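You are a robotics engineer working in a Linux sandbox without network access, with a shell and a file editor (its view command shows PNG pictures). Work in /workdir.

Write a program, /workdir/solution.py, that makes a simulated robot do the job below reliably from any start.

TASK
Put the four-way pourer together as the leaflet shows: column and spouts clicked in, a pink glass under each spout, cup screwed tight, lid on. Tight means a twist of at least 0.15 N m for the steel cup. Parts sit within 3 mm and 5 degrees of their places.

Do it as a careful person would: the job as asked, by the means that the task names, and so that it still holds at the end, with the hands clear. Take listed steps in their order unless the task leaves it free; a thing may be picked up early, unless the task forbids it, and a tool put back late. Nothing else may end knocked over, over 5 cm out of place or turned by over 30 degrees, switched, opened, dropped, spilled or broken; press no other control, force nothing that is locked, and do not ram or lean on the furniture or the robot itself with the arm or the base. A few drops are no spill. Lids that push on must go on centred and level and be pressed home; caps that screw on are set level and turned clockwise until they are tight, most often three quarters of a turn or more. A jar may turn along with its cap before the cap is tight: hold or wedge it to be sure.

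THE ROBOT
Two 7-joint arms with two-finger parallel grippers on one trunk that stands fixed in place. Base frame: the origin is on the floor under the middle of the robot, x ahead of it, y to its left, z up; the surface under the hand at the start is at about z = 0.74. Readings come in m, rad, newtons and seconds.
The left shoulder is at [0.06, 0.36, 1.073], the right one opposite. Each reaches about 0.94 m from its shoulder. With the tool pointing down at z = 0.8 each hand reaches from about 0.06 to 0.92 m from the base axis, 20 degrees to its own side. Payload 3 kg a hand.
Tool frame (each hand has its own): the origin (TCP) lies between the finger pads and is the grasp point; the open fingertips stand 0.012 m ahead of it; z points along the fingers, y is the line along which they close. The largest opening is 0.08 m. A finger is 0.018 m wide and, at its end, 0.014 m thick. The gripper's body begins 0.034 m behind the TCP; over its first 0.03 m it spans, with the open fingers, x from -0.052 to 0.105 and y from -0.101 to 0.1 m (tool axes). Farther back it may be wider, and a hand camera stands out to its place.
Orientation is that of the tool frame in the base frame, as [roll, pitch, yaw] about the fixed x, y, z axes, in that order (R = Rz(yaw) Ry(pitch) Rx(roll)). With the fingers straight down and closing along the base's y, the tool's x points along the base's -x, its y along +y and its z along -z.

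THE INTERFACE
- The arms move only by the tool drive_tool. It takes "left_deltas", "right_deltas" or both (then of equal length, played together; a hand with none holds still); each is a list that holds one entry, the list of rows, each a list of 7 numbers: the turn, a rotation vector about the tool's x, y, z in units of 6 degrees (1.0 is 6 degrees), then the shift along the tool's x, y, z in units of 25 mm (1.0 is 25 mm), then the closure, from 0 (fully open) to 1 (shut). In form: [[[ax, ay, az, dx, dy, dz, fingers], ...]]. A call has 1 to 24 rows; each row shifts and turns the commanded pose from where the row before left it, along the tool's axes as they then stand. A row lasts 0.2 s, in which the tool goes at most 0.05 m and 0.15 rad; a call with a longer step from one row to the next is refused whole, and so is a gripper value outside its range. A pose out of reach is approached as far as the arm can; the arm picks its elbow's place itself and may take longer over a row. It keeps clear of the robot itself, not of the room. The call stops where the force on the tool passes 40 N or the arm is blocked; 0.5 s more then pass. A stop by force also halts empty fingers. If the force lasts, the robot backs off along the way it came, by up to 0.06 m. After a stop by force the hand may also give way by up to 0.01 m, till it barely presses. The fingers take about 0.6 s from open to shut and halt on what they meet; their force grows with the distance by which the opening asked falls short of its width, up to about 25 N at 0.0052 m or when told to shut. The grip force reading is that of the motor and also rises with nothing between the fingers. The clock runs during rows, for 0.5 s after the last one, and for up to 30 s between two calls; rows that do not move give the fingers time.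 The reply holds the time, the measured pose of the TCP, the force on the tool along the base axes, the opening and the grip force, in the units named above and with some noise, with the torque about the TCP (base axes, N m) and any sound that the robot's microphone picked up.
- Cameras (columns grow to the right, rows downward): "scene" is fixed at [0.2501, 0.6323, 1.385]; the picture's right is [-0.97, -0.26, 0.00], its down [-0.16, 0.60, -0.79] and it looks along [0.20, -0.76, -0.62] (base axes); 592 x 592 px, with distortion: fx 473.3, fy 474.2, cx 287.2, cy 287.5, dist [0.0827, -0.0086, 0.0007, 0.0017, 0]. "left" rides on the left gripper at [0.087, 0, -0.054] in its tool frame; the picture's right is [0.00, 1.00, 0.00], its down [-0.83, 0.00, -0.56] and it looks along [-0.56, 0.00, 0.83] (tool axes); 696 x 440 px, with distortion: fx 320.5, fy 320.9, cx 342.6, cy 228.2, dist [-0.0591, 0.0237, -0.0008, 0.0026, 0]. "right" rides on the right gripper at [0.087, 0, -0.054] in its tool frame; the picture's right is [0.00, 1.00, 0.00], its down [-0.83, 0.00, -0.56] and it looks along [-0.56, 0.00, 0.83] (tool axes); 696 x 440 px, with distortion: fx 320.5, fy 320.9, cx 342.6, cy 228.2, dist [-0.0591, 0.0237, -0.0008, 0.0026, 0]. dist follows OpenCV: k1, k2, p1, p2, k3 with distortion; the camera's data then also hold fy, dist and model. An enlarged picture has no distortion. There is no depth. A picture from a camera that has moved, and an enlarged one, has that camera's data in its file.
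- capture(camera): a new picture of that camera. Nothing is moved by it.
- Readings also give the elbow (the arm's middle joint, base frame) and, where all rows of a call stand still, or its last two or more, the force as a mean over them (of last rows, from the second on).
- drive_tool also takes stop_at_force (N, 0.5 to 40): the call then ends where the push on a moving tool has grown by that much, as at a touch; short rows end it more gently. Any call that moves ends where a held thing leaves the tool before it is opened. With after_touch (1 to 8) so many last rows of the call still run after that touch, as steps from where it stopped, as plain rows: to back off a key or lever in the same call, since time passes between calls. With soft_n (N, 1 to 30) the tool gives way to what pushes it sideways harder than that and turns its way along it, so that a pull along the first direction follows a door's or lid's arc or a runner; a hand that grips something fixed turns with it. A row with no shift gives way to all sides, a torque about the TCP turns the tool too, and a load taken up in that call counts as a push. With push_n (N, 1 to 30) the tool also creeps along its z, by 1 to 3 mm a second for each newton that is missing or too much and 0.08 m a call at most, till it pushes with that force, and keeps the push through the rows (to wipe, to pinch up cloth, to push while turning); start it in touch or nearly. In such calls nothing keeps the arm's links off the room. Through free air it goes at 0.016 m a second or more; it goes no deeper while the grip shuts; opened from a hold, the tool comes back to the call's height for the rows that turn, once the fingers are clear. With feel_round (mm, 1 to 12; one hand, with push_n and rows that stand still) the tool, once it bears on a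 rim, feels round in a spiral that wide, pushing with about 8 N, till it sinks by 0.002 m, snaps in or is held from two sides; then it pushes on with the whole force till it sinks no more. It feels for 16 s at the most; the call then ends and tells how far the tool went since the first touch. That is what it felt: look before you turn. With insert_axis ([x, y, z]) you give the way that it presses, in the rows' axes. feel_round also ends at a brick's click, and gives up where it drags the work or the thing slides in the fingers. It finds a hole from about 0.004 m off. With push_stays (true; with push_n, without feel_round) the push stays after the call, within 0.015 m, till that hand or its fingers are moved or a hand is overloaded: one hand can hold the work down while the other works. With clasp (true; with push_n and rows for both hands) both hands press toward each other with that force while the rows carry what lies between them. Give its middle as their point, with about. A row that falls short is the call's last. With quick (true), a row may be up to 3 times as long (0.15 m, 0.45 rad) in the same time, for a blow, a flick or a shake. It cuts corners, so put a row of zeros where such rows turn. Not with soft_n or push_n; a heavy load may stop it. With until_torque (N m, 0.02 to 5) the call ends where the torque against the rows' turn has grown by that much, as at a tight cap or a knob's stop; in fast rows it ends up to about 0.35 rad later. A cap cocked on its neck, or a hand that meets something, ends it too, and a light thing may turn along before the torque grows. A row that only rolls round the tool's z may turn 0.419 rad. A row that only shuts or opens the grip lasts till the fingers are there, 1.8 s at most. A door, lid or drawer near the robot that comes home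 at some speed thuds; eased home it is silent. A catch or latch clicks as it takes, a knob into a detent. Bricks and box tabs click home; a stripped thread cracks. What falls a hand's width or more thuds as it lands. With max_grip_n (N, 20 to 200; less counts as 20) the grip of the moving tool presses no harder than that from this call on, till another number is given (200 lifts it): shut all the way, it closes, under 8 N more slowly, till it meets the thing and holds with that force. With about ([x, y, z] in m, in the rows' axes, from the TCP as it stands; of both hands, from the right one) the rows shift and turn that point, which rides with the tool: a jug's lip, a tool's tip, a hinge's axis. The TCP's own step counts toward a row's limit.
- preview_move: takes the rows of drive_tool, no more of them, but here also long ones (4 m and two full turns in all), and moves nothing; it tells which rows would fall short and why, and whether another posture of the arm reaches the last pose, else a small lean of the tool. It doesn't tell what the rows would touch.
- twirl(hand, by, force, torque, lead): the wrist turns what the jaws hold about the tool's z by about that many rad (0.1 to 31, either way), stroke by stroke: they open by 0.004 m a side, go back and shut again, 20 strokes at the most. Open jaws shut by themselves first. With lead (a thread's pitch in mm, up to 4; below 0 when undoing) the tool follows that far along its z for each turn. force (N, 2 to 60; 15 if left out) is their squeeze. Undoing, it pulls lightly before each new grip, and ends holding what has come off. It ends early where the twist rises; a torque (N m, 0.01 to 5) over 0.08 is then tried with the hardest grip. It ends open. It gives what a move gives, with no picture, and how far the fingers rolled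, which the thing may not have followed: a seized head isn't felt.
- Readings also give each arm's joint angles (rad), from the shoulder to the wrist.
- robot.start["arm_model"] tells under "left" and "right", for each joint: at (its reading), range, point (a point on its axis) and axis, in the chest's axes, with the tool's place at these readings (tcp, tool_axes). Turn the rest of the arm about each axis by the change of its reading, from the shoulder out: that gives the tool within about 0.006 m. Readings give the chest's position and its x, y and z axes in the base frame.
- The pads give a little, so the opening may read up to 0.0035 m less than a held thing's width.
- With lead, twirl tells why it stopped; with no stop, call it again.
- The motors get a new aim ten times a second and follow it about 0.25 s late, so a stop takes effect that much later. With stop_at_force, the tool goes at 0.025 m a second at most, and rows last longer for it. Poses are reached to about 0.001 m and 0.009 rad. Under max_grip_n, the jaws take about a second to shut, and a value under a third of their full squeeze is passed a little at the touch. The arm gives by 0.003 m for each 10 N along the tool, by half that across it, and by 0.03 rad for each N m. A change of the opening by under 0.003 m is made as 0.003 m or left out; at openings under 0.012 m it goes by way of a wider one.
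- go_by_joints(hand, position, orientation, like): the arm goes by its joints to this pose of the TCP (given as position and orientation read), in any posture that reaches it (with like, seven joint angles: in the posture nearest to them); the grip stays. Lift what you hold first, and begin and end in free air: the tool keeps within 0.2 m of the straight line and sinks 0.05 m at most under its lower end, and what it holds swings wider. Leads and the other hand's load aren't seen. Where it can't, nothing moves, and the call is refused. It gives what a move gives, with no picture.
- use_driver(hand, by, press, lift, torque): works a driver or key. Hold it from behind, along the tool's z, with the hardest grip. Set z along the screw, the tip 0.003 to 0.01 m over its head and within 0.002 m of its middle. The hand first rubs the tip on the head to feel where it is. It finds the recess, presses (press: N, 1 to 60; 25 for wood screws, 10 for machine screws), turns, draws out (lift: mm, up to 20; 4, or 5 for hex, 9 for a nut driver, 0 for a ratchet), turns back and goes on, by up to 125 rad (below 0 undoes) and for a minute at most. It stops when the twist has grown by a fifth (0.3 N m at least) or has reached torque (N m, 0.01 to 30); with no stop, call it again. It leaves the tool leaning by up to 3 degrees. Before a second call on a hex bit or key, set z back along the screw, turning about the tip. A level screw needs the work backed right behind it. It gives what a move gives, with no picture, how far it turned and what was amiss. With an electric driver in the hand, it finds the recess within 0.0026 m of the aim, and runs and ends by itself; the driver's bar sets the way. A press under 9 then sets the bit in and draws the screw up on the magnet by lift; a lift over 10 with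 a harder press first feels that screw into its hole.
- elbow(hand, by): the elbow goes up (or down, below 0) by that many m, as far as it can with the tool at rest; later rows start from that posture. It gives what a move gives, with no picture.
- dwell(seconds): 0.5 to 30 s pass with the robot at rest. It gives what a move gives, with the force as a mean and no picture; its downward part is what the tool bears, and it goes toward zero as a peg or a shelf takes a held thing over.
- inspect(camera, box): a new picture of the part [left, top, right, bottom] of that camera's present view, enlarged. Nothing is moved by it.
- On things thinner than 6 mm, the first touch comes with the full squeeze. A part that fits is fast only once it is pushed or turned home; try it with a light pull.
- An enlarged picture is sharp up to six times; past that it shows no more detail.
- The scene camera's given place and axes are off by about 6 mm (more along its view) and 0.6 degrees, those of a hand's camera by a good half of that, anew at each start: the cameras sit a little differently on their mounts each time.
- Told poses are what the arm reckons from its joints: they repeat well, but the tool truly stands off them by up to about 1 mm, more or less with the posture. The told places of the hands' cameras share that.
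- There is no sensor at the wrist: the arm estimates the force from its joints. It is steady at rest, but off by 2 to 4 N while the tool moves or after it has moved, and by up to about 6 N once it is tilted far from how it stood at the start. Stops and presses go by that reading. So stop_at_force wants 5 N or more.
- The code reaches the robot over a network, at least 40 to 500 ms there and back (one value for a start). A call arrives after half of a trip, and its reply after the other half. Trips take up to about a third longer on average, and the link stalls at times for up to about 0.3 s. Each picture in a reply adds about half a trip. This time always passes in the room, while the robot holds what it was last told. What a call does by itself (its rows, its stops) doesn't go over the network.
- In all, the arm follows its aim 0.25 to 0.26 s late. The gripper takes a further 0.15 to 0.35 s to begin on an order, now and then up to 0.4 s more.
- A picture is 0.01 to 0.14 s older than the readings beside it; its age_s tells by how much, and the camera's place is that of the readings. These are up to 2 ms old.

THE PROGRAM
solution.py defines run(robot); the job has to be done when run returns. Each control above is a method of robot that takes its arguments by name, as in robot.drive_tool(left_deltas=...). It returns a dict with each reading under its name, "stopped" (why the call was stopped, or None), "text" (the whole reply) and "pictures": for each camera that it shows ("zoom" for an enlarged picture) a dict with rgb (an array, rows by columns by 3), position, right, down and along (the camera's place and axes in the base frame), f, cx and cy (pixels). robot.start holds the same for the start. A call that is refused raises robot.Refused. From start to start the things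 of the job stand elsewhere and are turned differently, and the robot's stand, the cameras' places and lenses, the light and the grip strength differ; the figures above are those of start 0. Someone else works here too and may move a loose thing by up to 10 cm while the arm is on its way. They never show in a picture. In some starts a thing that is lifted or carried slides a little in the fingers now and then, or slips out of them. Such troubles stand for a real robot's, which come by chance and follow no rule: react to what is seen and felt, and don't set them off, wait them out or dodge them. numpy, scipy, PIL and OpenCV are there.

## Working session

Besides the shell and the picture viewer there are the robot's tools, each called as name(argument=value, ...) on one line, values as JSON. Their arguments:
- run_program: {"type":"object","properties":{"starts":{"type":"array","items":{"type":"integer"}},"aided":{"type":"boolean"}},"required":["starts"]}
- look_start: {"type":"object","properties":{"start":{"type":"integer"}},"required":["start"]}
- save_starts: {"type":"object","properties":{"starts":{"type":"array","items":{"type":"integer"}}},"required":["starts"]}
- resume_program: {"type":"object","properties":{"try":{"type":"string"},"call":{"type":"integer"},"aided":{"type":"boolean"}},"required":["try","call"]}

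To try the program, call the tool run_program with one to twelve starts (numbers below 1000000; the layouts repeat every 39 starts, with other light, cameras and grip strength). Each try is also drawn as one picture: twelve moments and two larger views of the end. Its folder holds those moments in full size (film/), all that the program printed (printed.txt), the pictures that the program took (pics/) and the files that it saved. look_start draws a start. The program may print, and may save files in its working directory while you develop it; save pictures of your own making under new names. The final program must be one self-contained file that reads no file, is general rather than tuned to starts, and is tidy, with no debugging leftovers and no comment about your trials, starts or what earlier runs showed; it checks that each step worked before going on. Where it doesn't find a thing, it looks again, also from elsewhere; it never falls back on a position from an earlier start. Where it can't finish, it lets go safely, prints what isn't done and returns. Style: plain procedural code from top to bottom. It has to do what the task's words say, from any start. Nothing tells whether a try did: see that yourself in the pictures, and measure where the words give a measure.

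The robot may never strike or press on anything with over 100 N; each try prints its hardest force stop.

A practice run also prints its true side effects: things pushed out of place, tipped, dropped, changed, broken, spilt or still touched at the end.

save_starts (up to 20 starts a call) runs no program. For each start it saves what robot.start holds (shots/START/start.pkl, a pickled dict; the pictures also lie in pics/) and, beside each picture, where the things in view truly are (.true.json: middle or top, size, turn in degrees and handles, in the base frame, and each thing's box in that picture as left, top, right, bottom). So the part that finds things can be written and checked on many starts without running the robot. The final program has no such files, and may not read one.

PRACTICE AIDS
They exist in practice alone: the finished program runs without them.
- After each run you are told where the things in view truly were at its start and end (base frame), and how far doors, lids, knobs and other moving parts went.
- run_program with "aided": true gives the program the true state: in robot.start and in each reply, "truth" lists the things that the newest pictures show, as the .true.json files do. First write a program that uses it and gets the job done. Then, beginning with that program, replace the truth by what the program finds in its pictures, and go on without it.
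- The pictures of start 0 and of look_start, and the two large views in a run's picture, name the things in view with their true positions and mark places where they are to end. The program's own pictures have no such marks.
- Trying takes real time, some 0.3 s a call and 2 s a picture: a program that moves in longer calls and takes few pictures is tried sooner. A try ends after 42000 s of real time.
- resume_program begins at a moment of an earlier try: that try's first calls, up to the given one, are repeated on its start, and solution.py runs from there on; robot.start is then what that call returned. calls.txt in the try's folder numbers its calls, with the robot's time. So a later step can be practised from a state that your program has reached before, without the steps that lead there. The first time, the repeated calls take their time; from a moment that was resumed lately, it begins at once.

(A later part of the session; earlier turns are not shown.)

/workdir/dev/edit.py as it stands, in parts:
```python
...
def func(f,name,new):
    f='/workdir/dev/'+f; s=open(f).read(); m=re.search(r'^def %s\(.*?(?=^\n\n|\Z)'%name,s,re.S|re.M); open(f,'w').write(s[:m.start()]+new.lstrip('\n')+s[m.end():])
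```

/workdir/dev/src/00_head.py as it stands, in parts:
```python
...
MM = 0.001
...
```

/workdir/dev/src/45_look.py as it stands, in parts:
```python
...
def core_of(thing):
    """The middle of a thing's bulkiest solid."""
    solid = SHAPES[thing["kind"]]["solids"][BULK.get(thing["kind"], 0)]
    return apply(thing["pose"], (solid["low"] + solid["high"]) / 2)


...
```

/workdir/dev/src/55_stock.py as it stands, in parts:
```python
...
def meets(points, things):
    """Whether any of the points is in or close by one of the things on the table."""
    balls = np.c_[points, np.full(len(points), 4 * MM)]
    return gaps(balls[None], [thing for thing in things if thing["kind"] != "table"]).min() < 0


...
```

```bash
cd /workdir/dev && cat src/35_moves.py src/40_edges.py
```

```text
# ---------------------------------------------------------------- moving

def tool_pose(job, hand):
    reading = job["reading"]
    return frame(reading[hand + "_position"], Rotation.from_euler("xyz", reading[hand + "_orientation"]).as_matrix())


def held_by(job, hand):
    return next((thing for thing in job["things"] if thing["hand"] == hand), None)


def lose(job, thing, how):
    """Strike a part off the list, so that it is looked for again."""
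    job["things"] = [other for other in job["things"] if other is not thing]
    raise RuntimeError("the %s %s" % (thing["kind"], how))


def take_reading(job, hand, reply):
    """Keep a reply's readings, carry a held thing along, and notice if it has gone."""
    job["reading"] = reply
    job["snapped"] |= "snap" in reply.get("heard", "")
    job["aim"][hand] = tool_pose(job, hand)
    thing = held_by(job, hand)
    if thing:
        thing["pose"] = tool_pose(job, hand) @ thing["in_hand"]
        if reply[hand + "_width"] < 4 * MM or "left the tool" in (reply["stopped"] or ""):
            lose(job, thing, "slipped out of the fingers")
    return reply


def play(job, hand, rows, **options):
    rows = [[float(value) for value in row] + [job["closure"][hand]] for row in rows]
    return take_reading(job, hand, job["robot"].drive_tool(**{hand + "_deltas": [rows]}, **options))


def drive(job, hand, target, stride=35 * MM, touch=None):
    """Go straight to a pose. With touch (N) the move may end early on something: then True is returned."""
    start = job["aim"][hand]
    whole = step_between(start, target)
    count = max(1, int(np.ceil(max(norm(whole[3:]) / stride, norm(whole[:3]) / 0.12))))
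    poses = [nudged(start, whole * i / count) for i in range(count)]
    rows = [np.r_[whole[:3] @ pose[:3, :3] / ROW_TURN, whole[3:] @ pose[:3, :3] / ROW_SHIFT] / count for pose in poses]
    for first in range(0, count, 24):
        reply = play(job, hand, rows[first:first + 24], **({"stop_at_force": touch} if touch else {}))
        if reply["stopped"] and touch:
            return True
        if reply["stopped"]:
            raise RuntimeError("the %s arm was stopped: %s" % (hand, reply["stopped"]))
    short = step_between(tool_pose(job, hand), target)
    if norm(short[3:]) > 12 * MM or norm(short[:3]) > 0.1:
        raise RuntimeError("the %s arm fell short of its aim" % hand)
    job["aim"][hand] = target
    return False


def set_fingers(job, hand, width):
    """Drive the fingers to an opening (m) and return the one that they reach."""
    aim, closure = job["aim"][hand], float(np.clip(1 - width / FULL_OPENING, 0, 1))
    if closure != job["closure"][hand]:
        job["closure"][hand] = closure
        if not play(job, hand, [np.zeros(6)])["stopped"]:
            job["aim"][hand] = aim
    return job["reading"][hand + "_width"]


def swing(job, hand, target, joints):
    orientation = Rotation.from_matrix(target[:3, :3]).as_euler("xyz")
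    reply = take_reading(job, hand, job["robot"].go_by_joints(
        hand=hand, position=target[:3, 3].tolist(), orientation=orientation.tolist(), like=joints.tolist()))
    if reply["stopped"]:
        raise RuntimeError("the %s arm was stopped: %s" % (hand, reply["stopped"]))


def align(job, hand, target):
    """Go to a pose near by. By the joints the arm gets there more exactly than by rows."""
    joints, spare = solve_arm(job, hand, target[None], joints_of(job, hand)[None])
    if spare[0] < 0:
        raise RuntimeError("the %s arm can't reach its aim" % hand)
    swing(job, hand, target, joints[0])


def routes(job, hand, target):
    """Clear ways to a pose, best first: how far to rise, then the pose over the target and its posture.

    By the joints the tool may sag, so an empty hand crosses well above the tallest part if it can.
    """
    rises = np.arange(0, 0.29, 0.04)
    lifts = np.array([shift(z=z) for z in rises])
    balls, things = riding_balls(job, hand), obstacles(job)
    ups, up_spare = solve_arm(job, hand, lifts @ job["aim"][hand], np.tile(joints_of(job, hand), (len(lifts), 1)))
    final = solve_arm(job, hand, target[None])[0]
    downs, down_spare = solve_arm(job, hand, lifts @ target, np.tile(final, (len(lifts), 1)))
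    up_room, down_room = [arm_clearance(job, hand, joints, balls, things) for joints in (ups, downs)]
    up_good = np.logical_and.accumulate((up_spare >= 0) & (up_room >= min(up_room[0], 4 * MM) - 2 * MM))
    down_good = np.logical_and.accumulate((down_spare > 0.02) & (down_room >= min(down_room[0], 4 * MM) - 2 * MM))
    tops = [points_of(thing)[:, 2].max() for thing in things if thing["kind"] not in FURNITURE]
    cruise = max(tops) + SAG if tops and not held_by(job, hand) else 0
    efforts = np.add.outer(*[25 * rises + 50 * np.maximum(cruise - end[2, 3] - rises, 0)
                             for end in (job["aim"][hand], target)])
    found, ramp = [], np.linspace(-3 * MM, 60 * MM, 25)
    for up, down in sorted(np.argwhere(np.outer(up_good, down_good)).tolist(), key=lambda pair: efforts[tuple(pair)]):
        if found and efforts[up, down] > min(found)[0]:
            break
        room = arm_clearance(job, hand, np.linspace(ups[up], downs[down], 25), balls, things)
        if (room > np.minimum(8 * MM, np.minimum(up_room[up_good].max() + ramp,
                                                 down_room[down_good].max() + ramp[::-1]))).all():
            found.append((efforts[up, down] + 0.3 * (ROOMY - room.min()) / MM, up, down))
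    return [(lifts[up], lifts[down] @ target, downs[down]) for _, up, down in sorted(found)]


def travel(job, hand, target, detour=True):
    """Bring the tool to a pose through free air: up, across by the joints, and down."""
    if norm(step_between(job["aim"][hand], target)) < 3 * MM:
        return
    if detour:
        job["bound_for"] = target
    for lift, over, joints in routes(job, hand, target)[:1]:
        if lift[2, 3] > 0:
            drive(job, hand, lift @ job["aim"][hand])
        try:
            swing(job, hand, over, joints)
        except job["robot"].Refused as refusal:
            log("refused", refusal)
            break
        if over[2, 3] > target[2, 3] + MM:
            drive(job, hand, target)
        return
    if not detour:
        raise RuntimeError("the %s arm finds no clear way" % hand)
    log("detour")
    halfway = (joints_of(job, hand) + solve_arm(job, hand, target[None])[0][0]) / 2
    posture = solve_arm(job, hand, CROSSING[hand][None])[0]
    posture[0, 6] = halfway[6]
    travel(job, hand, arm_chain(job, hand, posture)[0][0], detour=False)
    travel(job, hand, target, detour=False)


def call_up(job, hand):
    """Make room for a hand: the other one goes to its waiting place."""
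    travel(job, other_hand(hand), WAITING[other_hand(hand)])


# ---------------------------------------------------------------- fitting shapes to pictures

def make_view(picture, camera, screens=()):
    """A picture with its camera's pose, its edge tensor and the things that stand before the lens."""
    tone = cv2.GaussianBlur(np.sqrt(np.asarray(picture["rgb"], np.float32) + 4), (0, 0), 0.9)
    grey = tone.mean(axis=2, keepdims=True)
    tone = grey + 2 * cv2.GaussianBlur(tone - grey, (0, 0), 1.0)
    across = cv2.Scharr(tone, cv2.CV_32F, 1, 0, scale=1 / 32)
    down = cv2.Scharr(tone, cv2.CV_32F, 0, 1, scale=1 / 32)
    tensor = np.dstack([(across * across + down * down).mean(axis=2),
                        (across * across - down * down).mean(axis=2),
                        (2 * across * down).mean(axis=2)])
    return {"rgb": np.asarray(picture["rgb"]), "tensor": tensor, "camera": camera, "screens": list(screens),
            "faint": 6 * float(np.median(tensor[..., 0])) + 0.03 ** 2,
            "focal": np.array([picture["f"], picture.get("fy", picture["f"])]),
            "centre": np.array([picture["cx"], picture["cy"]]) - PIXEL_MIDDLE,
            "lens": np.array(picture.get("dist", np.zeros(5)), float)}


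def project(view, points):
    """Pixels and depths of base-frame points, and whether they fall in the picture."""
    local = apply(inv(view["camera"]), points)
    depth = np.maximum(local[..., 2], 1e-3)
    x, y = local[..., 0] / depth, local[..., 1] / depth
    k1, k2, p1, p2, k3 = view["lens"]
    r2 = np.minimum(x * x + y * y, 3.0)
    gain = 1 + r2 * (k1 + r2 * (k2 + r2 * k3))
    bent = np.stack([x * gain + 2 * p1 * x * y + p2 * (r2 + 2 * x * x),
                     y * gain + 2 * p2 * x * y + p1 * (r2 + 2 * y * y)], axis=-1)
    pixels = bent * view["focal"] + view["centre"]
    size = np.array(view["rgb"].shape[1::-1])
    shown = (pixels > 2).all(axis=-1) & (pixels < size - 3).all(axis=-1) & (r2 < 3.0) & (depth > 0.01)
    return pixels, depth, shown


def sample(image, pixels):
    """The image at a two-dimensional array of pixels."""
    return cv2.remap(image, pixels.astype(np.float32), None, cv2.INTER_LINEAR)


def hidden_by(form, pose, points, eye, grow):
    """Which points the solids, grown by so much, hide from the eye."""
    back = inv(pose)
    start = apply(back, points)
    ray = apply(back, eye) - start + 1e-12
    hidden = np.zeros(len(points), bool)
    if norm(np.cross(form["middle"] - start, unit(ray)), axis=1).min(initial=9) > form["radius"] + grow:
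        return hidden
    for solid in form["solids"]:
        cuts = np.array([solid["low"] - grow - start, solid["high"] + grow - start]) / ray
        enter = np.maximum(cuts.min(axis=0).max(axis=1), 0)
        leave = np.minimum(cuts.max(axis=0).min(axis=1), 1)
        hit = enter < leave
        if "radii" in solid and hit.any():
            slope = np.diff(solid["radii"])[0] / (solid["high"][2] - solid["low"][2])
            radius = solid["radii"][0] + grow + slope * (start[:, 2] - solid["low"][2])
            a = (ray[:, :2] ** 2).sum(axis=1) - (slope * ray[:, 2]) ** 2
            b = (ray[:, :2] * start[:, :2]).sum(axis=1) - radius * slope * ray[:, 2]
            c = (start[:, :2] ** 2).sum(axis=1) - radius ** 2
            at = np.array([enter, leave, np.clip(-b / (a + 1e-15), enter, leave)])
            hit &= (a * at * at + 2 * b * at + c).min(axis=0) < 0
        hidden |= hit
    return hidden


def outline(form, eye):
    """The wires' samples together with the flanks of the round solids, as seen from the eye."""
    points, ways = [form["points"]], [form["ways"]]
    for solid in form["solids"]:
        if "radii" not in solid:
            continue
        bottom, top = solid["low"][2], solid["high"][2]
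        at_eye = solid["radii"][0] + np.diff(solid["radii"])[0] * (eye[2] - bottom) / (top - bottom)
        if abs(at_eye) >= norm(eye[:2]):
            continue
        count = max(1, int((top - bottom) / form["spacing"]))
        for side in (-1, 1):
            angle = np.arctan2(eye[1], eye[0]) + side * np.arccos(at_eye / norm(eye[:2]))
            ends = np.c_[np.outer(solid["radii"], [np.cos(angle), np.sin(angle)]), [bottom, top]]
            points.append(ends[0] + np.outer((np.arange(count) + 0.5) / count, ends[1] - ends[0]))
            ways.append(np.tile(unit(ends[1] - ends[0]), (count, 1)))
    return np.vstack(points), np.vstack(ways)


def edge_profiles(form, pose, view, reach, screens):
    """The picture's edge strength across each visible edge sample, out to reach (m) on both sides."""
    eye = view["camera"][:3, 3]
    points, ways = outline(form, apply(inv(pose), eye))
    points, ways = apply(pose, points), ways @ pose[:3, :3].T
    keep = project(view, points)[2] & (norm(np.cross(ways, unit(points - eye)), axis=1) > 0.3)
    points, ways = points[keep], ways[keep]
    keep = np.ones(len(points), bool) if form["clear"] else ~hidden_by(form, pose, points, eye, -0.2 * MM)
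    for other, place in list(screens) + view["screens"]:
        if not other["clear"]:
            keep &= ~hidden_by(other, place, points + 4 * MM * unit(eye - points), eye, 0.8 * MM)
    points, ways = points[keep], ways[keep]
    if len(points) < 6:
        return None
    pixels, depth, _ = project(view, points)
    along = unit(project(view, points + 1e-4 * ways)[0] - pixels)
    normal = along[:, ::-1] * [-1, 1]
    pull = np.stack([((project(view, points + 1e-4 * axis)[0] - pixels) * normal).sum(axis=1) / 1e-4
                     for axis in np.eye(3)], axis=1)
    scale = view["focal"][0] / np.median(depth)
    half = int(np.ceil(reach * scale)) + 2
    offsets = np.arange(-half, half + 0.1, 0.5)
    track = pixels[:, None] + offsets[:, None] * normal[:, None]
    stride = np.clip(0.3 * form["spacing"] * scale, 0.7, 2.0)
    tensor = np.mean([sample(view["tensor"], track + k * stride * along[:, None]) for k in (-1, 0, 1)], axis=0)
    double = np.c_[normal[:, 0] ** 2 - normal[:, 1] ** 2, 2 * normal[:, 0] * normal[:, 1]]
    aligned = (tensor[..., 1:] * double[:, None]).sum(axis=2)
    strength = gaussian_filter1d(np.sqrt(np.maximum(tensor[..., 0] + aligned, 0) / 2), 1.0, axis=1)
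    credit = np.maximum(aligned, 0) / (tensor[..., 0] + view["faint"])
    before, here, after = strength[:, :-2], strength[:, 1:-1], strength[:, 2:]
    is_peak = (here > before) & (here >= after)
    between = np.where(is_peak, 0.25 * (before - after) / np.minimum(before - 2 * here + after, -1e-9), 0)
    return {"slopes": np.c_[np.cross(points - pose[:3, 3], pull), pull], "scale": scale, "half": half,
            "peak_at": offsets[1:-1] + between, "credit": credit[:, 1:-1] * is_peak,
            "strength": here * is_peak, "pixels": pixels, "normal": normal}


def best_jump(profiles, freedom, reach):
    """The step, within reach and the freedom given, that lays most samples on edges."""
    slopes = np.vstack([p["slopes"] / p["scale"] for p in profiles]) @ freedom
    span = np.minimum(2.5, 0.8 * reach / (np.abs(slopes).max(axis=0) + 1e-9))
    trials = np.random.default_rng(0).uniform(-1, 1, (900, len(span))) * span
    trials[:300] *= np.linspace(0, 1, 300)[:, None]
    total = np.zeros(len(trials))
    for p in profiles:
        width = max(1.0, 0.12 * reach * p["scale"])
        smooth = gaussian_filter1d(maximum_filter1d(p["credit"], 2 * int(1.5 * width) + 1, axis=1), 1.5 * width, axis=1)
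        smooth = np.pad(smooth, ((0, 0), (1, 1)))
        index = np.clip(np.rint(2 * (trials @ (p["slopes"] @ freedom).T + p["half"])), 0, 4 * p["half"])
        total += smooth[np.arange(len(smooth)), index.astype(int)].sum(axis=1)
    return freedom @ trials[np.argmax(total / len(slopes) - 0.004 * (trials ** 2).sum(axis=1))]


def matches(profile, step, tolerance):
    """For each sample after the step: how far off its likeliest edge is (pixels), and its weight."""
    miss = profile["peak_at"] - (profile["slopes"] @ step)[:, None]
    weight = profile["credit"] * np.exp(-0.5 * (miss / max(0.8, tolerance * profile["scale"])) ** 2)
    rows, best = np.arange(len(miss)), (weight * np.sqrt(profile["strength"])).argmax(axis=1)
    return miss[rows, best], weight[rows, best]


def fit(form, guess, views, freedom, reach, screens=(), tolerance=0.2 * MM):
    """Lay a shape on the edges in the views. The columns of freedom are the likely steps from the guess.

    Returns the pose and the share of its visible edges that the pictures bear out.
    """
    pose, share = guess, 0.0
    undo = np.linalg.pinv(freedom)
    while True:
        last = reach <= 4 * tolerance
        profiles = [edge_profiles(form, pose, view, reach, screens) for view in views]
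        profiles = [p for p in profiles if p]
        if not profiles:
            return pose, 0.0
        step = np.zeros(6) if reach < 1.5 * MM or last else best_jump(profiles, freedom, reach)
        so_far = undo @ step_between(guess, pose)
        slack = max(tolerance, 0.15 * reach)
        for _ in range(5):
            stiffness, drive, weights = np.eye(len(so_far)), -so_far - undo @ step, []
            for p in profiles:
                miss, weight = matches(p, step, slack)
                weights.append(weight)
                slopes = p["slopes"] @ freedom
                weighed = slopes.T * weight / (3 * max(0.8, slack * p["scale"]) ** 2)
                stiffness += weighed @ slopes
                drive += weighed @ miss
            step = step + freedom @ np.linalg.solve(stiffness, drive)
            share = float(np.concatenate(weights).sum() / max(sum(map(len, weights)), 40))
        pose = nudged(pose, step)
        if last:
            return pose, share
        reach *= 0.45


def leeway(turns, shifts, pose=np.eye(4), lever=np.zeros(3)):
    """Likely steps for fit(): turns (degrees) and shifts (mm) along the axes of a pose.

    The lever runs from the pivot of the turns to the shape's origin.
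    """
    sizes = np.r_[np.radians(turns), MM * np.array(shifts)]
    steps = np.kron(np.eye(2), pose[:3, :3])
    steps[3:, :3] = np.cross(pose[:3, :3].T, lever).T
    return (steps * sizes)[:, sizes > 0]
```

```bash
cd /workdir/dev && cat src/45_look.py src/50_find.py; cat build.sh; cat devhead.py devtail.py 2>/dev/null | head -150
```

```text
# ---------------------------------------------------------------- looking

def look(job, hand, focus=None):
    """A picture from a hand's camera: the whole view, or enlarged to hold the focus points."""
    tool = tool_pose(job, hand)
    camera = tool @ job["mount"][hand]
    if focus is None:
        picture = job["robot"].capture(camera=hand)["pictures"][hand]
    else:
        whole = dict(job["optics"][hand], camera=camera)
        size = np.array(whole["rgb"].shape[1::-1])
        pixels = np.clip(project(whole, focus)[0], 0, size)
        extent = size * np.clip((np.ptp(pixels, axis=0) / size).max(), 0.25, 0.8)
        corner = np.clip((pixels.min(axis=0) + pixels.max(axis=0) - extent) / 2, 0, size - extent)
        window = [int(value) for value in np.r_[corner, corner + extent]]
        picture = job["robot"].inspect(camera=hand, box=window)["pictures"]["zoom"]
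    held = screens_of(thing for thing in job["things"] if thing["hand"] == hand)
    fingers = finger_shape(job["reading"][hand + "_width"]), tool
    return dict(make_view(picture, camera, [fingers] + held), hand=hand, tool=tool)


def remounted(job, views):
    """The views, with their cameras where these are now known to sit."""
    return [dict(view, camera=view["tool"] @ job["mount"][view["hand"]]) for view in views]


def around(points, margin):
    """The points, each spread out by a margin: a focus for look()."""
    return (np.atleast_2d(points)[:, None] + margin * np.r_[np.eye(3), -np.eye(3)]).reshape(-1, 3)


def form_of(thing):
    """A thing's shape with the edges that it shows: a held or fallen one shows its bottom too."""
    return (SIDE_SHAPES if thing["hand"] or tilt_of(thing["pose"]) > 20 else SHAPES)[thing["kind"]]


def points_of(thing):
    return apply(thing["pose"], outline(SHAPES[thing["kind"]], np.ones(3))[0])


def middle_of(thing):
    return apply(thing["pose"], SHAPES[thing["kind"]]["middle"])


def core_of(thing):
    """The middle of a thing's bulkiest solid."""
    solid = SHAPES[thing["kind"]]["solids"][BULK.get(thing["kind"], 0)]
    return apply(thing["pose"], (solid["low"] + solid["high"]) / 2)


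def of_kind(things, kind):
    return [thing for thing in things if thing["kind"] == kind]


def the(job, kind):
    return of_kind(job["things"], kind)[0]


def screens_of(things):
    return [(SHAPES[thing["kind"]], thing["pose"]) for thing in things if thing["kind"] != "table"]


def viewing_pose(job, hand, point, distance, yaw, slant):
    """The tool pose whose camera looks at a point, so many degrees off straight down."""
    camera = shift(*point) @ turn("z", yaw) @ turn("y", -slant) @ DOWN @ turn("z", 90) @ shift(z=-distance)
    return camera @ inv(job["mount"][hand])


def out_of_sight(job, hand, tools, points, things):
    """For each tool pose, whether one of the things stands between its camera and the point."""
    eyes = (tools @ job["mount"][hand])[:, :3, 3]
    beads = (points + [0, 0, 6 * MM] + unit(eyes - points) * np.geomspace(0.008, 0.16, 16)[:, None, None]).swapaxes(0, 1)
    opaque = [thing for thing in things if not SHAPES[thing["kind"]]["clear"]]
    return gaps(np.dstack([beads, np.zeros(beads.shape[:2])]), opaque).min(axis=0) < 2 * MM


def go_and_look(job, point, distance, focus=None):
    """A list with a view of a point from above, by the hand that gets there best; empty if none does."""
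    things, slants, choices = obstacles(job), np.repeat([0, 12, 24, 36], 12), []
    for hand in HANDS:
        tools = np.array([viewing_pose(job, hand, point, distance, 30 * i, slant) for i, slant in enumerate(slants)])
        costs = rate_poses(job, hand, tools, FULL_OPENING, things, 30 * MM) + slants / 30 \
            + 2 * out_of_sight(job, hand, tools, point, things) + 2 * bool(held_by(job, hand)) \
            + abs(point[1] - CROSSING[hand][1, 3]) + 0.3 * (apart(job["aim"][hand], WAITING[hand]) < 5 * MM)
        choices.append((costs.min(), hand, tools[costs.argmin()]))
    cost, hand, tool = min(choices)
    if np.isinf(cost):
        return []
    call_up(job, hand)
    travel(job, hand, tool)
    return [look(job, hand, focus)]


def refit(job, thing, views, narrow, wide):
    """Fit a thing close to where it is thought to be, unless it fits clearly better farther off."""
    form, screens = form_of(thing), screens_of(obstacles(job, thing))
    near = fit(form, thing["pose"], views, narrow, 5 * MM, screens)
    far = max((fit(form, thing["pose"], views, wide, reach * MM, screens) for reach in (14, 32)), key=lambda found: found[1])
    log("    refit", thing["kind"], near[1], st(thing["pose"], far[0]), far[1]) if differ(near[0], far[0]) or far[1] > near[1] + 0.04 else 0
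    return far if far[1] > near[1] + 0.1 else near


def move_pourer(job, change):
    for thing in job["things"]:
        if "foot" in (thing["kind"], thing["home"]):
            thing["pose"] = change @ thing["pose"]


def sight(job, base, views):
    """The pose of what a part is to go on, from close views."""
    if base["kind"] == "rack":
        pose, share = fit(SHAPES["rack"], base["pose"], views, leeway((0, 0, 0), (0.5, 0.5, 0.5)), 3 * MM,
                          screens_of(obstacles(job, base)))
        log("  seen", base["kind"], st(base["pose"], pose), share)
        return pose if share > SEEN else base["pose"]
    spin = 1.5 if base["kind"] in ("foot", "cross") else 0
    pose, share = refit(job, base, views, leeway((0, 0, spin), (2, 2, 1)), leeway((0, 0, 3 * spin), (8, 8, 1)))
    log("  seen", base["kind"], st(base["pose"], pose), share, told(job, base, pose))
    if share < HINTED:
        job["foot_known"] = False
        raise RuntimeError("the %s isn't where it was" % base["kind"])
    move_pourer(job, pose @ inv(base["pose"]))
    return pose


def look_round(job, hand, thing):
    """Five views of a thing by one hand, from sides as unlike as can be."""
    call_up(job, hand)
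    tools = np.array([viewing_pose(job, hand, middle_of(thing), 0.28, yaw, slant)
                      for yaw in range(0, 360, 15) for slant in (5, 25, 40)])
    costs = rate_poses(job, hand, tools, FULL_OPENING, obstacles(job), 30 * MM)
    tools = tools[costs < max(1.0, np.sort(costs)[15])]
    if len(tools) < 5:
        raise RuntimeError("the %s hand can't get round the %s" % (hand, thing["kind"]))
    chosen, views = [0], []
    while len(chosen) < 5:
        chosen.append(norm(tools[:, None, :3, :3] - tools[chosen, :3, :3], axis=(2, 3)).min(axis=1).argmax())
    for tool in tools[chosen][np.argsort(solve_arm(job, hand, tools[chosen])[0][:, 6])]:
        travel(job, hand, tool)
        views.append(look(job, hand, around(points_of(thing), 20 * MM)))
    return views


def mount_misfit(steps, guess, sightings):
    """How badly (mm) a camera's place on its mount and a thing's pose agree with the sightings."""
    mount, pose = CAMERA_MOUNT @ nudged(np.eye(4), steps[:6]), nudged(guess, steps[6:])
    errors = [step_between(pose, tool @ mount @ seen) * [0.15, 0.15, 0.2, 1, 1, 1] for tool, seen in sightings]
    return np.ravel(errors + [0.06 * steps[:6]]) / MM


def calibrate(job, hand, thing, views):
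    """Find how a hand's camera sits on its mount, from the way one thing looks from several sides."""
    guess, steps = thing["pose"], np.zeros(12)
    for reach in (32, 24, 12):
        fits = [fit(SHAPES[thing["kind"]], nudged(guess, steps[6:]), [view], leeway((1, 1, 1.5), (reach / 3, reach / 3, 5)),
                    reach * MM, screens_of(obstacles(job, thing))) for view in remounted(job, views)]
        enough = max(SEEN, 0.72 * max(share for _, share in fits))
        sightings = [(view["tool"], inv(view["camera"]) @ pose)
                     for view, (pose, share) in zip(remounted(job, views), fits) if share > enough]
        result = least_squares(mount_misfit, steps, loss="soft_l1", f_scale=0.5, args=(guess, sightings))
        steps = result.x
        job["mount"][hand] = CAMERA_MOUNT @ nudged(np.eye(4), steps[:6])
        log("mount", hand, np.array([f[1] for f in fits]), np.degrees(steps[:3]), steps[3:6] / MM, result.fun.std(), np.abs(result.fun).max())
    if len(sightings) < 4 or np.abs(result.fun).max() > 2.5:
        job["mount"][hand] = CAMERA_MOUNT
        raise RuntimeError("the views of the %s disagree" % thing["kind"])
    thing["pose"] = levelled(nudged(guess, steps[6:]))


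def levelled(pose):
    return shift(*pose[:3, 3]) @ turn("z", heading_of(pose[:3, 0]))


# ---------------------------------------------------------------- searching the pictures

ROSY = np.array([0.99, -1.42, 0.39])
STEELY = np.array([-2, -2, 4])
PINK = 0.022


def resting(kind, tilt):
    """How a thing lies at a tilt on a level top, with its middle over the origin."""
    pose = turn("y", tilt)
    if kind in FURNITURE:
        return pose
    lowest = min(apply(pose, hull_of(solid))[:, 2].min() for solid in SHAPES[kind]["solids"])
    return shift(-apply(pose, SHAPES[kind]["middle"])[0], 0, -lowest) @ pose


def pixels_of(view, points):
    return np.rint(np.clip(project(view, points)[0], -9000, 9000)).astype(np.int32)


def covered(view, screens, grow):
    """The pixels that the screens, grown by so much, take up in a view."""
    mask = np.zeros(view["rgb"].shape[:2], np.uint8)
    for form, pose in screens:
        for solid in form["solids"]:
            cv2.fillConvexPoly(mask, cv2.convexHull(pixels_of(view, apply(pose, hull_of(solid, grow)))), 1)
    return mask > 0


def bare_top(view, things):
    """The pixels in which a view shows the table's top, if that is known, and none of the things."""
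    mask = np.ones(view["rgb"].shape[:2], np.uint8)
    for table in of_kind(things, "table"):
        mask = cv2.fillPoly(0 * mask, [pixels_of(view, apply(table["pose"], 0.99 * SHAPES["table"]["points"]))], 1)
    return (mask > 0) & ~covered(view, view["screens"] + screens_of(things), 2.5 * MM)


def tints(view, bare):
    """A view's colours as logarithms, less those of the bare top."""
    light = np.log(cv2.GaussianBlur(view["rgb"].astype(np.float32), (0, 0), 2) + 8)
    return light - (np.median(light[bare], axis=0) if bare.any() else 0)


def pinkness(views, glasses, things):
    """For each glass, how much pinker it looks than the table round it."""
    sums, weights = np.zeros((2, len(glasses)))
    for view in views:
        top = bare_top(view, [thing for thing in things if not SHAPES[thing["kind"]]["clear"]])
        bare = bare_top(view, things + glasses)
        pink = tints(view, bare) @ ROSY
        for i, glass in enumerate(glasses):
            inside = top & covered(view, screens_of([glass]), -3 * MM)
            outside = bare & covered(view, screens_of([glass]), 35 * MM)
            if min(inside.sum(), outside.sum()) > 100:
                sums[i] += inside.sum() * (np.median(pink[inside]) - 0.3 * np.median(pink[outside]))
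                weights[i] += inside.sum()
    return sums / np.maximum(weights, 1)


def make_chart(views, low, high, cell, things, pink=False):
    """A grid over a level top, and what each view shows beside the known things.

    That is edges, and spots that are pink, or else dark or steely.
    """
    layers = []
    for view in views:
        bare = bare_top(view, things)
        tint = tints(view, bare)
        dark = cv2.morphologyEx(tint.max(axis=2), cv2.MORPH_BLACKHAT, np.ones((31, 31)))
        spots = np.clip(tint @ ROSY / (2 * PINK) - 0.25 if pink else dark / 0.7 + tint @ STEELY, 0, 1)
        normals = view["tensor"][..., 1:] / (view["tensor"][..., :1] + 2 * view["faint"])
        layers.append((np.dstack([normals, spots, bare]) * bare[..., None]).astype(np.float32))
    size = 4 * np.ceil((np.array(high[:2]) - low[:2]) / cell / 4).astype(int)
    return {"views": views, "layers": layers, "corner": np.array(low), "size": size, "cell": cell, "plans": {}}


def plan_at(chart, height):
    """The chart's layers, laid on a level plane and averaged. Edge normals come as doubled angles."""
    if height not in chart["plans"]:
        rows, columns = chart["size"]
        x, y = (np.mgrid[:rows:4, :columns:4] + 1.5) * chart["cell"]
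        points = np.dstack([x, y, np.full_like(x, height)]) + chart["corner"]
        total = np.zeros((4, rows, columns), np.float32)
        for view, layers in zip(chart["views"], chart["layers"]):
            pixels = project(view, points)[0]
            ahead = unit(project(view, points + [MM, 0, 0])[0] - pixels)
            fine = cv2.resize(np.dstack([pixels, ahead]).astype(np.float32), (columns, rows))
            seen = sample(layers, fine[..., :2])
            normals = (seen[..., 0] - 1j * seen[..., 1]) * (fine[..., 2] + 1j * fine[..., 3]) ** 2
            total += [normals.real, normals.imag, seen[..., 2], seen[..., 3]]
        chart["plans"][height] = [cv2.GaussianBlur(part / (total[3] + 0.3), (0, 0), 0.6) for part in total[:3]]
    return chart["plans"][height]


def likely_poses(chart, kind, rest, headings, count):
    """The poses, turned and shifted from a rest pose, at which a shape agrees best with the chart."""
    form, eye, cell = form_of(new_thing(kind, rest)), np.array([0, 0, 3.0]), chart["cell"]
    points, ways = outline(form, apply(inv(rest), eye))
    points, ways = apply(rest, points), ways @ rest[:3, :3].T
    keep = np.flatnonzero((np.abs(ways[:, 2]) < 0.9) & ~hidden_by(form, rest, points, eye, -0.2 * MM))
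    keep = keep[::len(keep) // 90 + 1]
    normals = -(unit(ways[keep, :2]) @ [1, 1j]) ** 2 / len(keep)
    marks = [(point, normal, 0) for point, normal in zip(points[keep], normals)]
    if kind in BULK or kind == "glass" and tilt_of(rest) > 20:
        bulk = apply(rest, hull_of(form["solids"][BULK.get(kind, 0)]))
        marks += [(point, 0, 0.3 / len(bulk)) for point in (bulk + bulk.mean(axis=0)) / 2]
    margin, (rows, columns) = int(norm(points, axis=1).max() / cell) + 2, chart["size"]
    scores = np.zeros((len(headings), rows, columns), np.float32)
    for point, normal, spot in marks:
        plan = [np.pad(part, margin) for part in plan_at(chart, round(point[2] / cell / 3) * 3 * cell)]
        for score, spin in zip(scores, np.exp(1j * np.radians(headings))):
            at = np.round(spin * complex(*point[:2]) / cell) + margin * (1 + 1j)
            for part, weight in zip(plan, ((normal * spin ** 2).real, (normal * spin ** 2).imag, spot)):
                if weight:
                    cv2.scaleAdd(part[int(at.real):, int(at.imag):][:rows, :columns], weight, score, score)
    peaks = np.argwhere((scores == maximum_filter(scores, (3, 7, 7), mode="wrap")) & (scores > 0.1))
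    peaks = peaks[np.argsort(-scores[tuple(peaks.T)])[:count]]
    return [(shift(*chart["corner"] + cell * np.array([i, j, 0])) @ turn("z", headings[h]) @ rest, scores[h, i, j])
            for h, i, j in peaks]


#!/bin/bash
# build.sh            -> development build with logging ; build.sh RUN CALL -> resume build ; build.sh final -> clean build
cd /workdir/dev
if [ "$1" = final ]; then cat src/*.py | grep -v '^\s*log(' > ../solution.py
else (cat src/*.py devhead.py; [ -n "$1" ] && echo "RESUME=('$1',$2)"; cat tweak.py devtail.py) > ../solution.py; fi
python -m py_compile ../solution.py && wc -l ../solution.py
import sys,time,pickle
np.set_printoptions(precision=2,suppress=True,linewidth=220)
_LOG={}
def log(*a):
    if 'f' not in _LOG: _LOG['f']=open('log.txt','w',buffering=1)
    r=_LOG.get('robot')
    print('[%d %.0f]'%((r.n,r.t) if r else (0,0)),*[round(float(x),3) if isinstance(x,(float,np.floating)) else x for x in a],file=_LOG['f'])
def st(a,b):
    s=step_between(a,b); return np.r_[np.degrees(s[:3]),s[3:]*1000]
_KNOWN=('time','left_','right_','chest','left joints','right joints','taken')
class Rec:
    def __init__(s,robot):
        s._r=robot; s.start=robot.start; s.Refused=robot.Refused; s.n=0; s.t=0; s.truth=None; _LOG['robot']=s
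        s.f=open('rec.pkl','wb'); s._put('start',{},robot.start)
    def _put(s,name,kw,r):
        r=dict(r); r['pictures']={k:{a:b for a,b in v.items() if a!='rgb'} for k,v in r.get('pictures',{}).items()}
        pickle.dump((name,kw,r),s.f); s.f.flush(); s.t=r.get('time',s.t); s.truth=r.get('truth',s.truth)
        x=[l for l in r['text'].split('\n') if l and not l.startswith(_KNOWN) and 'so far' not in l]
        if x and name!='inspect': log('   >',name,' | '.join(x))
    def __getattr__(s,name):
        def f(**kw):
            s.n+=1
            r=getattr(s._r,name)(**kw); s._put(name,kw,r); return r
        return f
def true_things(s):
    sys.path.insert(0,'/workdir/dev'); from lay import truth
    T=truth(s%39); out=[]
    add=lambda k,p,**kw: out.append(dict(kind=k,pose=p,hand=None,lost=False,seat=None,**kw))
    c=[t for t in T if t['name']=='square column'][0]['centre']
    add('table',shift(c[0]+.19,c[1]-.27,.74)); add('rack',shift(c[0]-.03,c[1],.74))
    L=[t for t in T if t['name']=='pourer leaflet'] or [dict(centre=[c[0]+.393,c[1]-.09],yaw=-90)]
    add('leaflet',shift(*L[0]['centre'][:2],.743)@turn('z',L[0]['yaw']+90)@shift(-.0965)@turn('y',-62))
    for t in T:
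        k={'pourer foot':'foot','red cross piece':'cross','pink shot glass':'glass','red lid':'lid','square column':'column','spout':'spout','steel cup':'cup'}.get(t['name'])
        if k: add(k,shift(*t['centre'])@turn('z',t['yaw'])@turn('y',t['tilt'])@shift(z=-t['size'][2]/2))
    return out
def one(job,k): return [t for t in job['things'] if t['kind']==k][0]
NAMES={'foot':'pourer foot','cross':'red cross piece','glass':'pink shot glass','lid':'red lid','column':'square column','spout':'spout','cup':'steel cup'}
def told(job,thing,pose):
    m=apply(pose,SHAPES[thing['kind']]['middle']); c=[t for t in job['robot'].truth or [] if t['name']==NAMES.get(thing['kind'])]
    if not c: return ''
    t=min(c,key=lambda t:norm(t['centre']-m)); return 'ERR %s tilt %d/%d'%(np.round((m-t['centre'])*1000,1),round(tilt_of(pose)),t['tilt'])
def checkpoint(job):
    r=job['robot']
    if RESUME and not _LOG.get('resumed'):
        _LOG['resumed']=1; f=open('/workdir/runs/%s/jobs.pkl'%RESUME[0],'rb')
        while True:
            n,j=pickle.load(f)
            if n==RESUME[1]: break
        for k in ('arm_model',): r.start.setdefault(k,j['start'][k])
        j.pop('start'); job.update(j); job['reading']=r.start
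        for t in job['things']: t.setdefault('balks',0)
        if isinstance(job['ill_tried'],dict): job['ill_tried']=[]; job['bound_for']=np.eye(4)
        on_resume(job)
        for v in job['optics'].values(): v['rgb']=np.zeros((440,696,3))
    if 'j' not in _LOG: _LOG['j']=open('jobs.pkl','wb')
    j={k:v for k,v in job.items() if k not in('robot','optics')}; j['start']={'arm_model':r.start['arm_model'],'chest axes':r.start['chest axes'],'chest position':r.start['chest position']}
    j['optics']={h:{k:x for k,x in v.items() if k not in('rgb','tensor')} for h,v in job['optics'].items()}
    pickle.dump((r.n,j),_LOG['j']); _LOG['j'].flush(); return '--- cpu %.0f'%time.process_time()
RESUME=None
def on_resume(job): pass
_run=run
def run(robot):
    if RESUME: robot.start['pictures']=pickle.load(open('/workdir/shots/0/start.pkl','rb'))['pictures']; robot.start.setdefault('arm_model',pickle.load(open('/workdir/runs/%s/jobs.pkl'%RESUME[0],'rb'))[1]['start']['arm_model'])
    _run(Rec(robot))
```

```bash
cd /workdir/dev && cat L; grep -nE 'search glass|pink|TROUBLE|search lid|examine lid' ../runs/029_start30/log.txt | cut -c1-220 | head -30; ./L 029 'search glass 0|pink' 200 | head -40
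```

```text
#!/bin/bash
# L run-prefix pattern [width]
for d in /workdir/runs/$1*; do echo "== $(basename $d)"; grep -E "$2" $d/log.txt | sed -E 's/ +/ /g; s/\[ /[/g; s/ \]/]/g; s/; the commanded pose.*//; s/the force on the tool changed by as much as was asked/TOUCH/; s/ \((left|right) hand\)//; s/tool went since the first touch/went/' | cut -c1-${3:-170}; done
25:[53 80] search lid 0 [137, 69, 49, 42, 47, 45]
26:[56 86] examine lid [ 0.61 -0.38  0.74] [ 0.    0.    0.16  0.44 -0.08  0.  ] [0.84] ERR [-0.3 -0.5  0.3] tilt 0/0 
27:[56 86] search glass 0 [132, 122, 113, 122, 115, 113, 121, 113, 106, 108, 109, 105, 103, 102, 77, 93, 97, 45, 40, 41, 41, 44, 46, 31, 40, 37, 32, 32]
28:[56 86] pink [55.3  50.44 44.52 43.87  5.    4.65  4.21  3.79  3.63  3.5   3.09  3.04  2.93  2.42  2.27  1.68  0.  ]
256:[489 860] TROUBLE there is no way to carry the lid
258:[492 866] TROUBLE there is no way to carry the lid
260:[494 869] TROUBLE there is no way to carry the lid
262:[496 872] TROUBLE there is no way to carry the lid
264:[498 875] TROUBLE there is no way to carry the lid
266:[500 878] TROUBLE there is no way to carry the lid
268:[500 878] TROUBLE there is no way to carry the lid
270:[500 878] TROUBLE there is no way to carry the lid
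272:[500 878] TROUBLE there is no way to carry the lid
274:[500 878] TROUBLE there is no way to carry the lid
276:[500 878] TROUBLE there is no way to carry the lid
== 029_start28
[59 114] search glass 0 [123, 125, 122, 121, 121, 116, 119, 116, 126, 118, 128, 114, 119, 118, 118, 104, 50, 43, 44, 42, 36, 36, 32, 48, 30, 35, 35, 29]
[59 114] pink [49.77 45.83 44.09 35.69 10.03 8.56 7.56 7.06 6.9 6.54 6.4 6.25 6.23 4.85 4.59 4.58]
== 029_start30
[56 86] search glass 0 [132, 122, 113, 122, 115, 113, 121, 113, 106, 108, 109, 105, 103, 102, 77, 93, 97, 45, 40, 41, 41, 44, 46, 31, 40, 37, 32, 32]
[56 86] pink [55.3 50.44 44.52 43.87 5. 4.65 4.21 3.79 3.63 3.5 3.09 3.04 2.93 2.42 2.27 1.68 0.]
== 029_start31
[58 90] search glass 0 [130, 129, 127, 124, 123, 118, 124, 118, 116, 117, 105, 104, 75, 106, 98, 100, 40, 46, 39, 46, 48, 52, 33, 29, 35, 38, 37]
[58 90] pink [49.18 44.96 43.25 41.74 10.03 8.54 8.13 7.86 6.67 6.61 5.42 5.13 5.08 4.24 3.53 0.]
[334 482] search glass 0 [117, 119, 118, 122, 120, 112, 110, 110, 104, 109, 118, 105, 101, 73, 37, 37, 44, 31, 31, 31, 29, 31, 37]
[334 482] pink [42.98 7.69 6.32 6.32 6.3 6.25 5.35 4.95 4.94 4.34 3.78 3.03 1.92]
== 029_start32
[57 91] search glass 0 [122, 125, 130, 123, 125, 117, 118, 119, 118, 118, 121, 107, 113, 108, 113, 111, 68, 50, 36, 42, 52, 45, 44, 36, 39, 37, 35, 38]
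[57 91] pink [49.41 39.07 39.05 38.38 6.08 5.93 5.61 4.51 4.36 3.95 3.82 1.16 1.14 1.04 0.43 -0.15]
== 029_start33
[59 98] search glass 0 [127, 119, 109, 105, 110, 109, 113, 113, 114, 108, 103, 101, 106, 91, 81, 48, 77, 50, 40, 42, 34, 37, 37, 38, 36, 30, 30, 37]
[59 98] pink [62.83 48.14 47.74 39.8 4.56 3.26 2.8 2.72 2.45 1.67 1.53 0.9 0.72 0.6 -0.04 -0.32]
== 029_start34
[57 99] search glass 0 [129, 130, 124, 119, 109, 113, 114, 112, 101, 108, 112, 102, 100, 111, 99, 93, 40, 35, 43, 47, 35, 41, 30, 39, 29, 33, 28]
[57 99] pink [49.18 42.86 39.57 34.78 7.34 6.78 6.4 6.14 5.6 4.84 4.71 4.31 4.13 3.18 2.83 -0.19]
[311 513] search glass 0 [122, 110, 103, 99, 110, 105, 107, 99, 111, 104, 102, 106, 95, 60, 48, 38, 31, 35, 29, 42, 39, 32]
[311 513] pink [48.52 8.59 7.4 7.14 6.39 6.3 5.89 5.77 5.05 4.92 4.2 3.15 2.92]
== 029_start35
[60 93] search glass 0 [123, 118, 118, 110, 118, 108, 112, 110, 103, 105, 108, 101, 101, 107, 97, 102, 42, 38, 34, 44, 39, 34, 29, 29, 45, 34, 27]
[60 93] pink [52.74 52.29 40.44 40.09 9.17 8.68 7.16 6.8 6.02 5.95 5.84 4.93 4.92 4.47 3.35 0.53]
[296 447] search glass 0 [117, 112, 108, 111, 115, 109, 105, 108, 103, 109, 110, 102, 36, 44, 34, 38, 44, 31, 30, 30, 31, 27, 35]
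[296 447] pink [8.79 8.54 7.88 7.81 7.67 6.53 6.48 6.33 6.06 4.95 4.35 3.54]
== 029_start36
[54 100] search glass 0 [125, 125, 120, 126, 123, 129, 118, 129, 119, 127, 117, 115, 125, 122, 112, 112, 39, 39, 45, 45, 47, 26, 28, 38, 41, 34, 33, 29]
[54 100] pink [52.78 49.43 44.85 36.35 5.68 5.6 5.57 5.33 4.65 4.39 4.27 2.89 2.2 1.71 1.22 0.39]
== 029_start37
[57 100] search glass 0 [139, 130, 131, 130, 124, 128, 130, 125, 119, 123, 116, 125, 125, 118, 128, 119, 48, 37, 34, 34, 44, 49, 35, 43, 34]
[57 100] pink [50.18 48.94 46.87 38.98 9.29 6.95 6. 5.29 2.54 2.47 2.03 1.92 1.28 1.06 0.52 0.41]
```

```bash
cd /workdir/dev && cat why.py; cat t20.py; cat edit.py; cat lay.py | head -30
```

```text
exec(open('tools.py').read()); exec(open('devhead.py').read())
J=jobs('/workdir/runs/'+sys.argv[1]); n,job=J[-1]; job['ill_tried']=[]
t=the(job,sys.argv[2]); things=obstacles(job,t); print(middle_of(t),heading_of(t['pose'][:,2]),tilt_of(t['pose']),the(job,'table')['pose'][:3,3],heading_of(the(job,'table')['pose'][:,0]))
print([(o['kind'],middle_of(o)) for o in things if apart(o['pose'],t['pose'])<.15])
hand='right'
if len(sys.argv)>3:
  for pose in alike(t['kind'],t['pose'])[:2]:
    for g in grips_for(t)+(rough_grips(t) if is_lying(t['pose']) else []):
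        T=((t['pose'] if g['rough'] else pose)@g['tool'])[None]
        if T[0,2,2]>-.4: continue
        balls=hand_balls(g['width']+SPREAD)
        per={o['kind']:round(gaps(place_balls(T,balls),[o]).min()*1000) for o in things if gaps(place_balls(T,balls),[o]).min()<.01}
        q,sp=solve_arm(job,hand,shift(z=HOVER)@T); q2,sp2=solve_arm(job,hand,T,q)
        if min(list(per.values())+[1])>-6: print(g['rough'],round(heading_of(T[0,:,0])),round(180-tilt_of(T[0])),per,sp,sp2,q2[0],arm_clearance(job,hand,np.r_[q,q2],balls[-4:],things,True)*1000)
# planning on true layouts with a kinematic fake
exec(open('tools.py').read()); exec(open('devhead.py').read())
from fake import Fake
import sys,traceback
def fake_stock(job):
    raise SystemError
def fake_survey(job):
    T=true_things(S); rng=np.random.default_rng(SEED*100+S)
    T=sorted(T,key=lambda t:(['table','leaflet','foot','rack']+list(WANTED)).index(t['kind']))
    T=[new_thing(t['kind'],t['pose']) for t in T]
    for t in T:
        if t['kind']=='column' or t['kind']=='spout' and tilt_of(t['pose'])<20: t['home']='rack'
        elif t['kind'] in('spout','cup'):
            m=middle_of(t); best=None
            for k in range(30):
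                p=shift(m[0],m[1],.74)@turn('z',rng.uniform(0,360))@resting(t['kind'],tilt_of(t['pose']))
                pts=np.vstack([apply(p,hull_of(s)) for s in SHAPES[t['kind']]['solids']]); g=gaps(np.c_[pts,np.zeros(len(pts))][None],[o for o in T[1:] if o is not t and o['kind']!='leaflet']).min()
                if best is None or g>best[0]: best=(g,p)
                if g>0: break
            t['pose']=best[1]
    for i in range(4):
        for j in range(3): T.append(new_thing('spare',T[0]['pose']@shift(.172+.062*j,-.355+.062*i)))
    for k in WANTED: WANTED[k]=len(of_kind(T,k))
    job['things']=T; job['surveyed']=True
survey=fake_survey; take_stock=fake_stock
fit=lambda form,guess,*a,**k:(guess,.9); look=lambda *a:dict(screens=[],camera=np.eye(4)); press=lambda job,*a,**k:job.update(snapped=True); screw_tight=lambda *a:True
_pick=pick_up
def pick_up(job,plan):
    job['robot'].grab=plan['grip']['width']-.001; OUT.append('%s%s>%s%d%s'%(plan['thing']['kind'][:2],plan['hand'][0].upper(),plan['to']['base']['kind'][:2],plan['cost'],'R'*plan['grip']['rough'])); _pick(job,plan)
SEED=int(sys.argv[1])
for S in eval(sys.argv[2]):
    os.makedirs(f'/tmp/f{SEED}/start{S}',exist_ok=True); os.chdir(f'/tmp/f{SEED}/start{S}'); _LOG.clear(); OUT=[]; t0=time.time(); F=Fake(S,globals())
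    import io,contextlib; b=io.StringIO()
    try:
        with contextlib.redirect_stdout(b): run(F)
    except SystemError: pass
    print(S,'%.0fs'%(time.time()-t0),F.n,len(OUT),' '.join(o for o in OUT if len(sys.argv)>3 or not re.match(r'((gl.>fo|co.>fo|sp.>cr|cu.>cr|li.>cu|cr.>co|cu.>ta)\d|sp.>ra(\d|1[0-3])|sp.>ta(1\d|2[0-5]))$',o)),b.getvalue().replace('The pourer is complete.','').strip(),flush=True)
import re
def sub(f,a,b):
    f='/workdir/dev/'+f; s=open(f).read(); assert s.count(a)==1,(f,a,s.count(a)); open(f,'w').write(s.replace(a,b))
def func(f,name,new):
    f='/workdir/dev/'+f; s=open(f).read(); m=re.search(r'^def %s\(.*?(?=^\n\n|\Z)'%name,s,re.S|re.M); open(f,'w').write(s[:m.start()]+new.lstrip('\n')+s[m.end():])
import json,pickle,numpy as np
def truth(s):
    out=[]
    for c in ('scene','left','right'):
        for t in json.load(open(f'/workdir/shots/{s}/pics/000_{c}.true.json'))['things']:
            if not any(o['name']==t['name'] and np.allclose(o.get('centre',o.get('top')),t.get('centre',t.get('top'))) for o in out): out.append(t)
    return out
if __name__=='__main__':
  for s in range(39):
    d=pickle.load(open(f'shots/{s}/start.pkl','rb'))
    print('==',s,d['left_position'],d['right_position'],np.round(d['pictures']['scene']['position'],2), d['chest position'])
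    T=truth(s)
    names=sorted(set(t['name'] for t in T))
    for n in names:
        L=[t for t in T if t['name']==n]
        print('  ',n,L[0]['size'],' | '.join('%.2f %.2f %.3f y%d t%d'%(*t['centre'],t['yaw'],t['tilt']) for t in L))
```

```bash
cd /workdir/dev && cp -r src src_ok3 && export OMP_NUM_THREADS=1 && cat > /tmp/e1.py <<'E'
import sys; sys.path.insert(0,'/workdir/dev')
from edit import *
func('src/55_stock.py','overlaps','''
def overlaps(thing, things):
    """Whether one of the things takes up a thing's core, or the room under that."""
    core = core_of(thing)
    return meets(np.array([core, np.minimum(core, [9, 9, points_of_hull(thing)[:, 2].min() + 8 * MM])]), things)
''')
E
cat tools.py | head -30; grep -n "hull_of" src/*.py
```

```text
import pickle,glob,json,os,re
from PIL import Image
for f in sorted(glob.glob('/workdir/dev/src/*.py')): exec(compile(open(f).read(),f,'exec'))
np.set_printoptions(precision=2,suppress=True,linewidth=200)
def rundir(n): return glob.glob('/workdir/runs/%03d_*'%n)[0] if isinstance(n,int) else '/workdir/runs/%03d_start%d'%n
def load(n):
    d=rundir(n); f=open(d+'/rec.pkl','rb'); calls=[]
    while True:
        try: calls.append(pickle.load(f))
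        except EOFError: break
    files=[x for x in sorted(glob.glob(d+'/pics/*.png'),key=lambda s:int(os.path.basename(s).split('_')[0])) if not os.path.basename(x).startswith('000')]
    out=[];last=None
    for ci,(name,kw,r) in enumerate(calls):
        if 'left_position' in r: last=r
        if name in('capture','inspect'):
            p=dict(list(r['pictures'].values())[0]); p['file']=files[len(out)]; p['rgb']=np.array(Image.open(p['file']).convert('RGB'))
            h=kw['camera']; p['hand']=h; p['told']=frame(p['position'],Rotation.from_matrix(np.c_[p['right'],p['down'],p['along']]).as_matrix())
            if h!='scene':
                p['tool']=frame(last[h+'_position'],Rotation.from_euler('xyz',last[h+'_orientation']).as_matrix()); p['width']=last[h+'_width']
            p['r']=last; p['n']=ci; p['truth']=r.get('truth'); out.append(p)
    return out,calls
def draw(view,items,up=1,gain=1.4,screens=(),crop=None):
    im=(255*(view['rgb']/255.)**(1/gain)).astype(np.uint8)
    im=cv2.resize(im,None,fx=up,fy=up,interpolation=cv2.INTER_CUBIC); allp=[]
    for form,pose in items:
        p=edge_profiles(form,pose,view,1*MM,screens)
        if not p: continue
        m,w=matches(p,np.zeros(6),0.2*MM); allp.append(p['pixels'])
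        for u,ww in zip(p['pixels'],w):
            cv2.circle(im,tuple(int(x) for x in np.rint(((u+.5)*up-.5)*16)),14,(0,255,0) if ww>0.4 else (255,0,255),-1,cv2.LINE_AA,4)
src/20_shapes.py:14:def hull_of(solid, grow=0.0):
src/50_find.py:13:    lowest = min(apply(pose, hull_of(solid))[:, 2].min() for solid in SHAPES[kind]["solids"])
src/50_find.py:26:            cv2.fillConvexPoly(mask, cv2.convexHull(pixels_of(view, apply(pose, hull_of(solid, grow)))), 1)
src/50_find.py:105:        bulk = apply(rest, hull_of(form["solids"][BULK.get(kind, 0)]))
src/55_stock.py:123:    corners = apply(top["pose"], hull_of(SHAPES[top["kind"]]["solids"][0]))
src/60_plan.py:83:    corners = apply(thing["pose"], np.vstack([hull_of(solid) for solid in SHAPES[thing["kind"]]["solids"]]))
```

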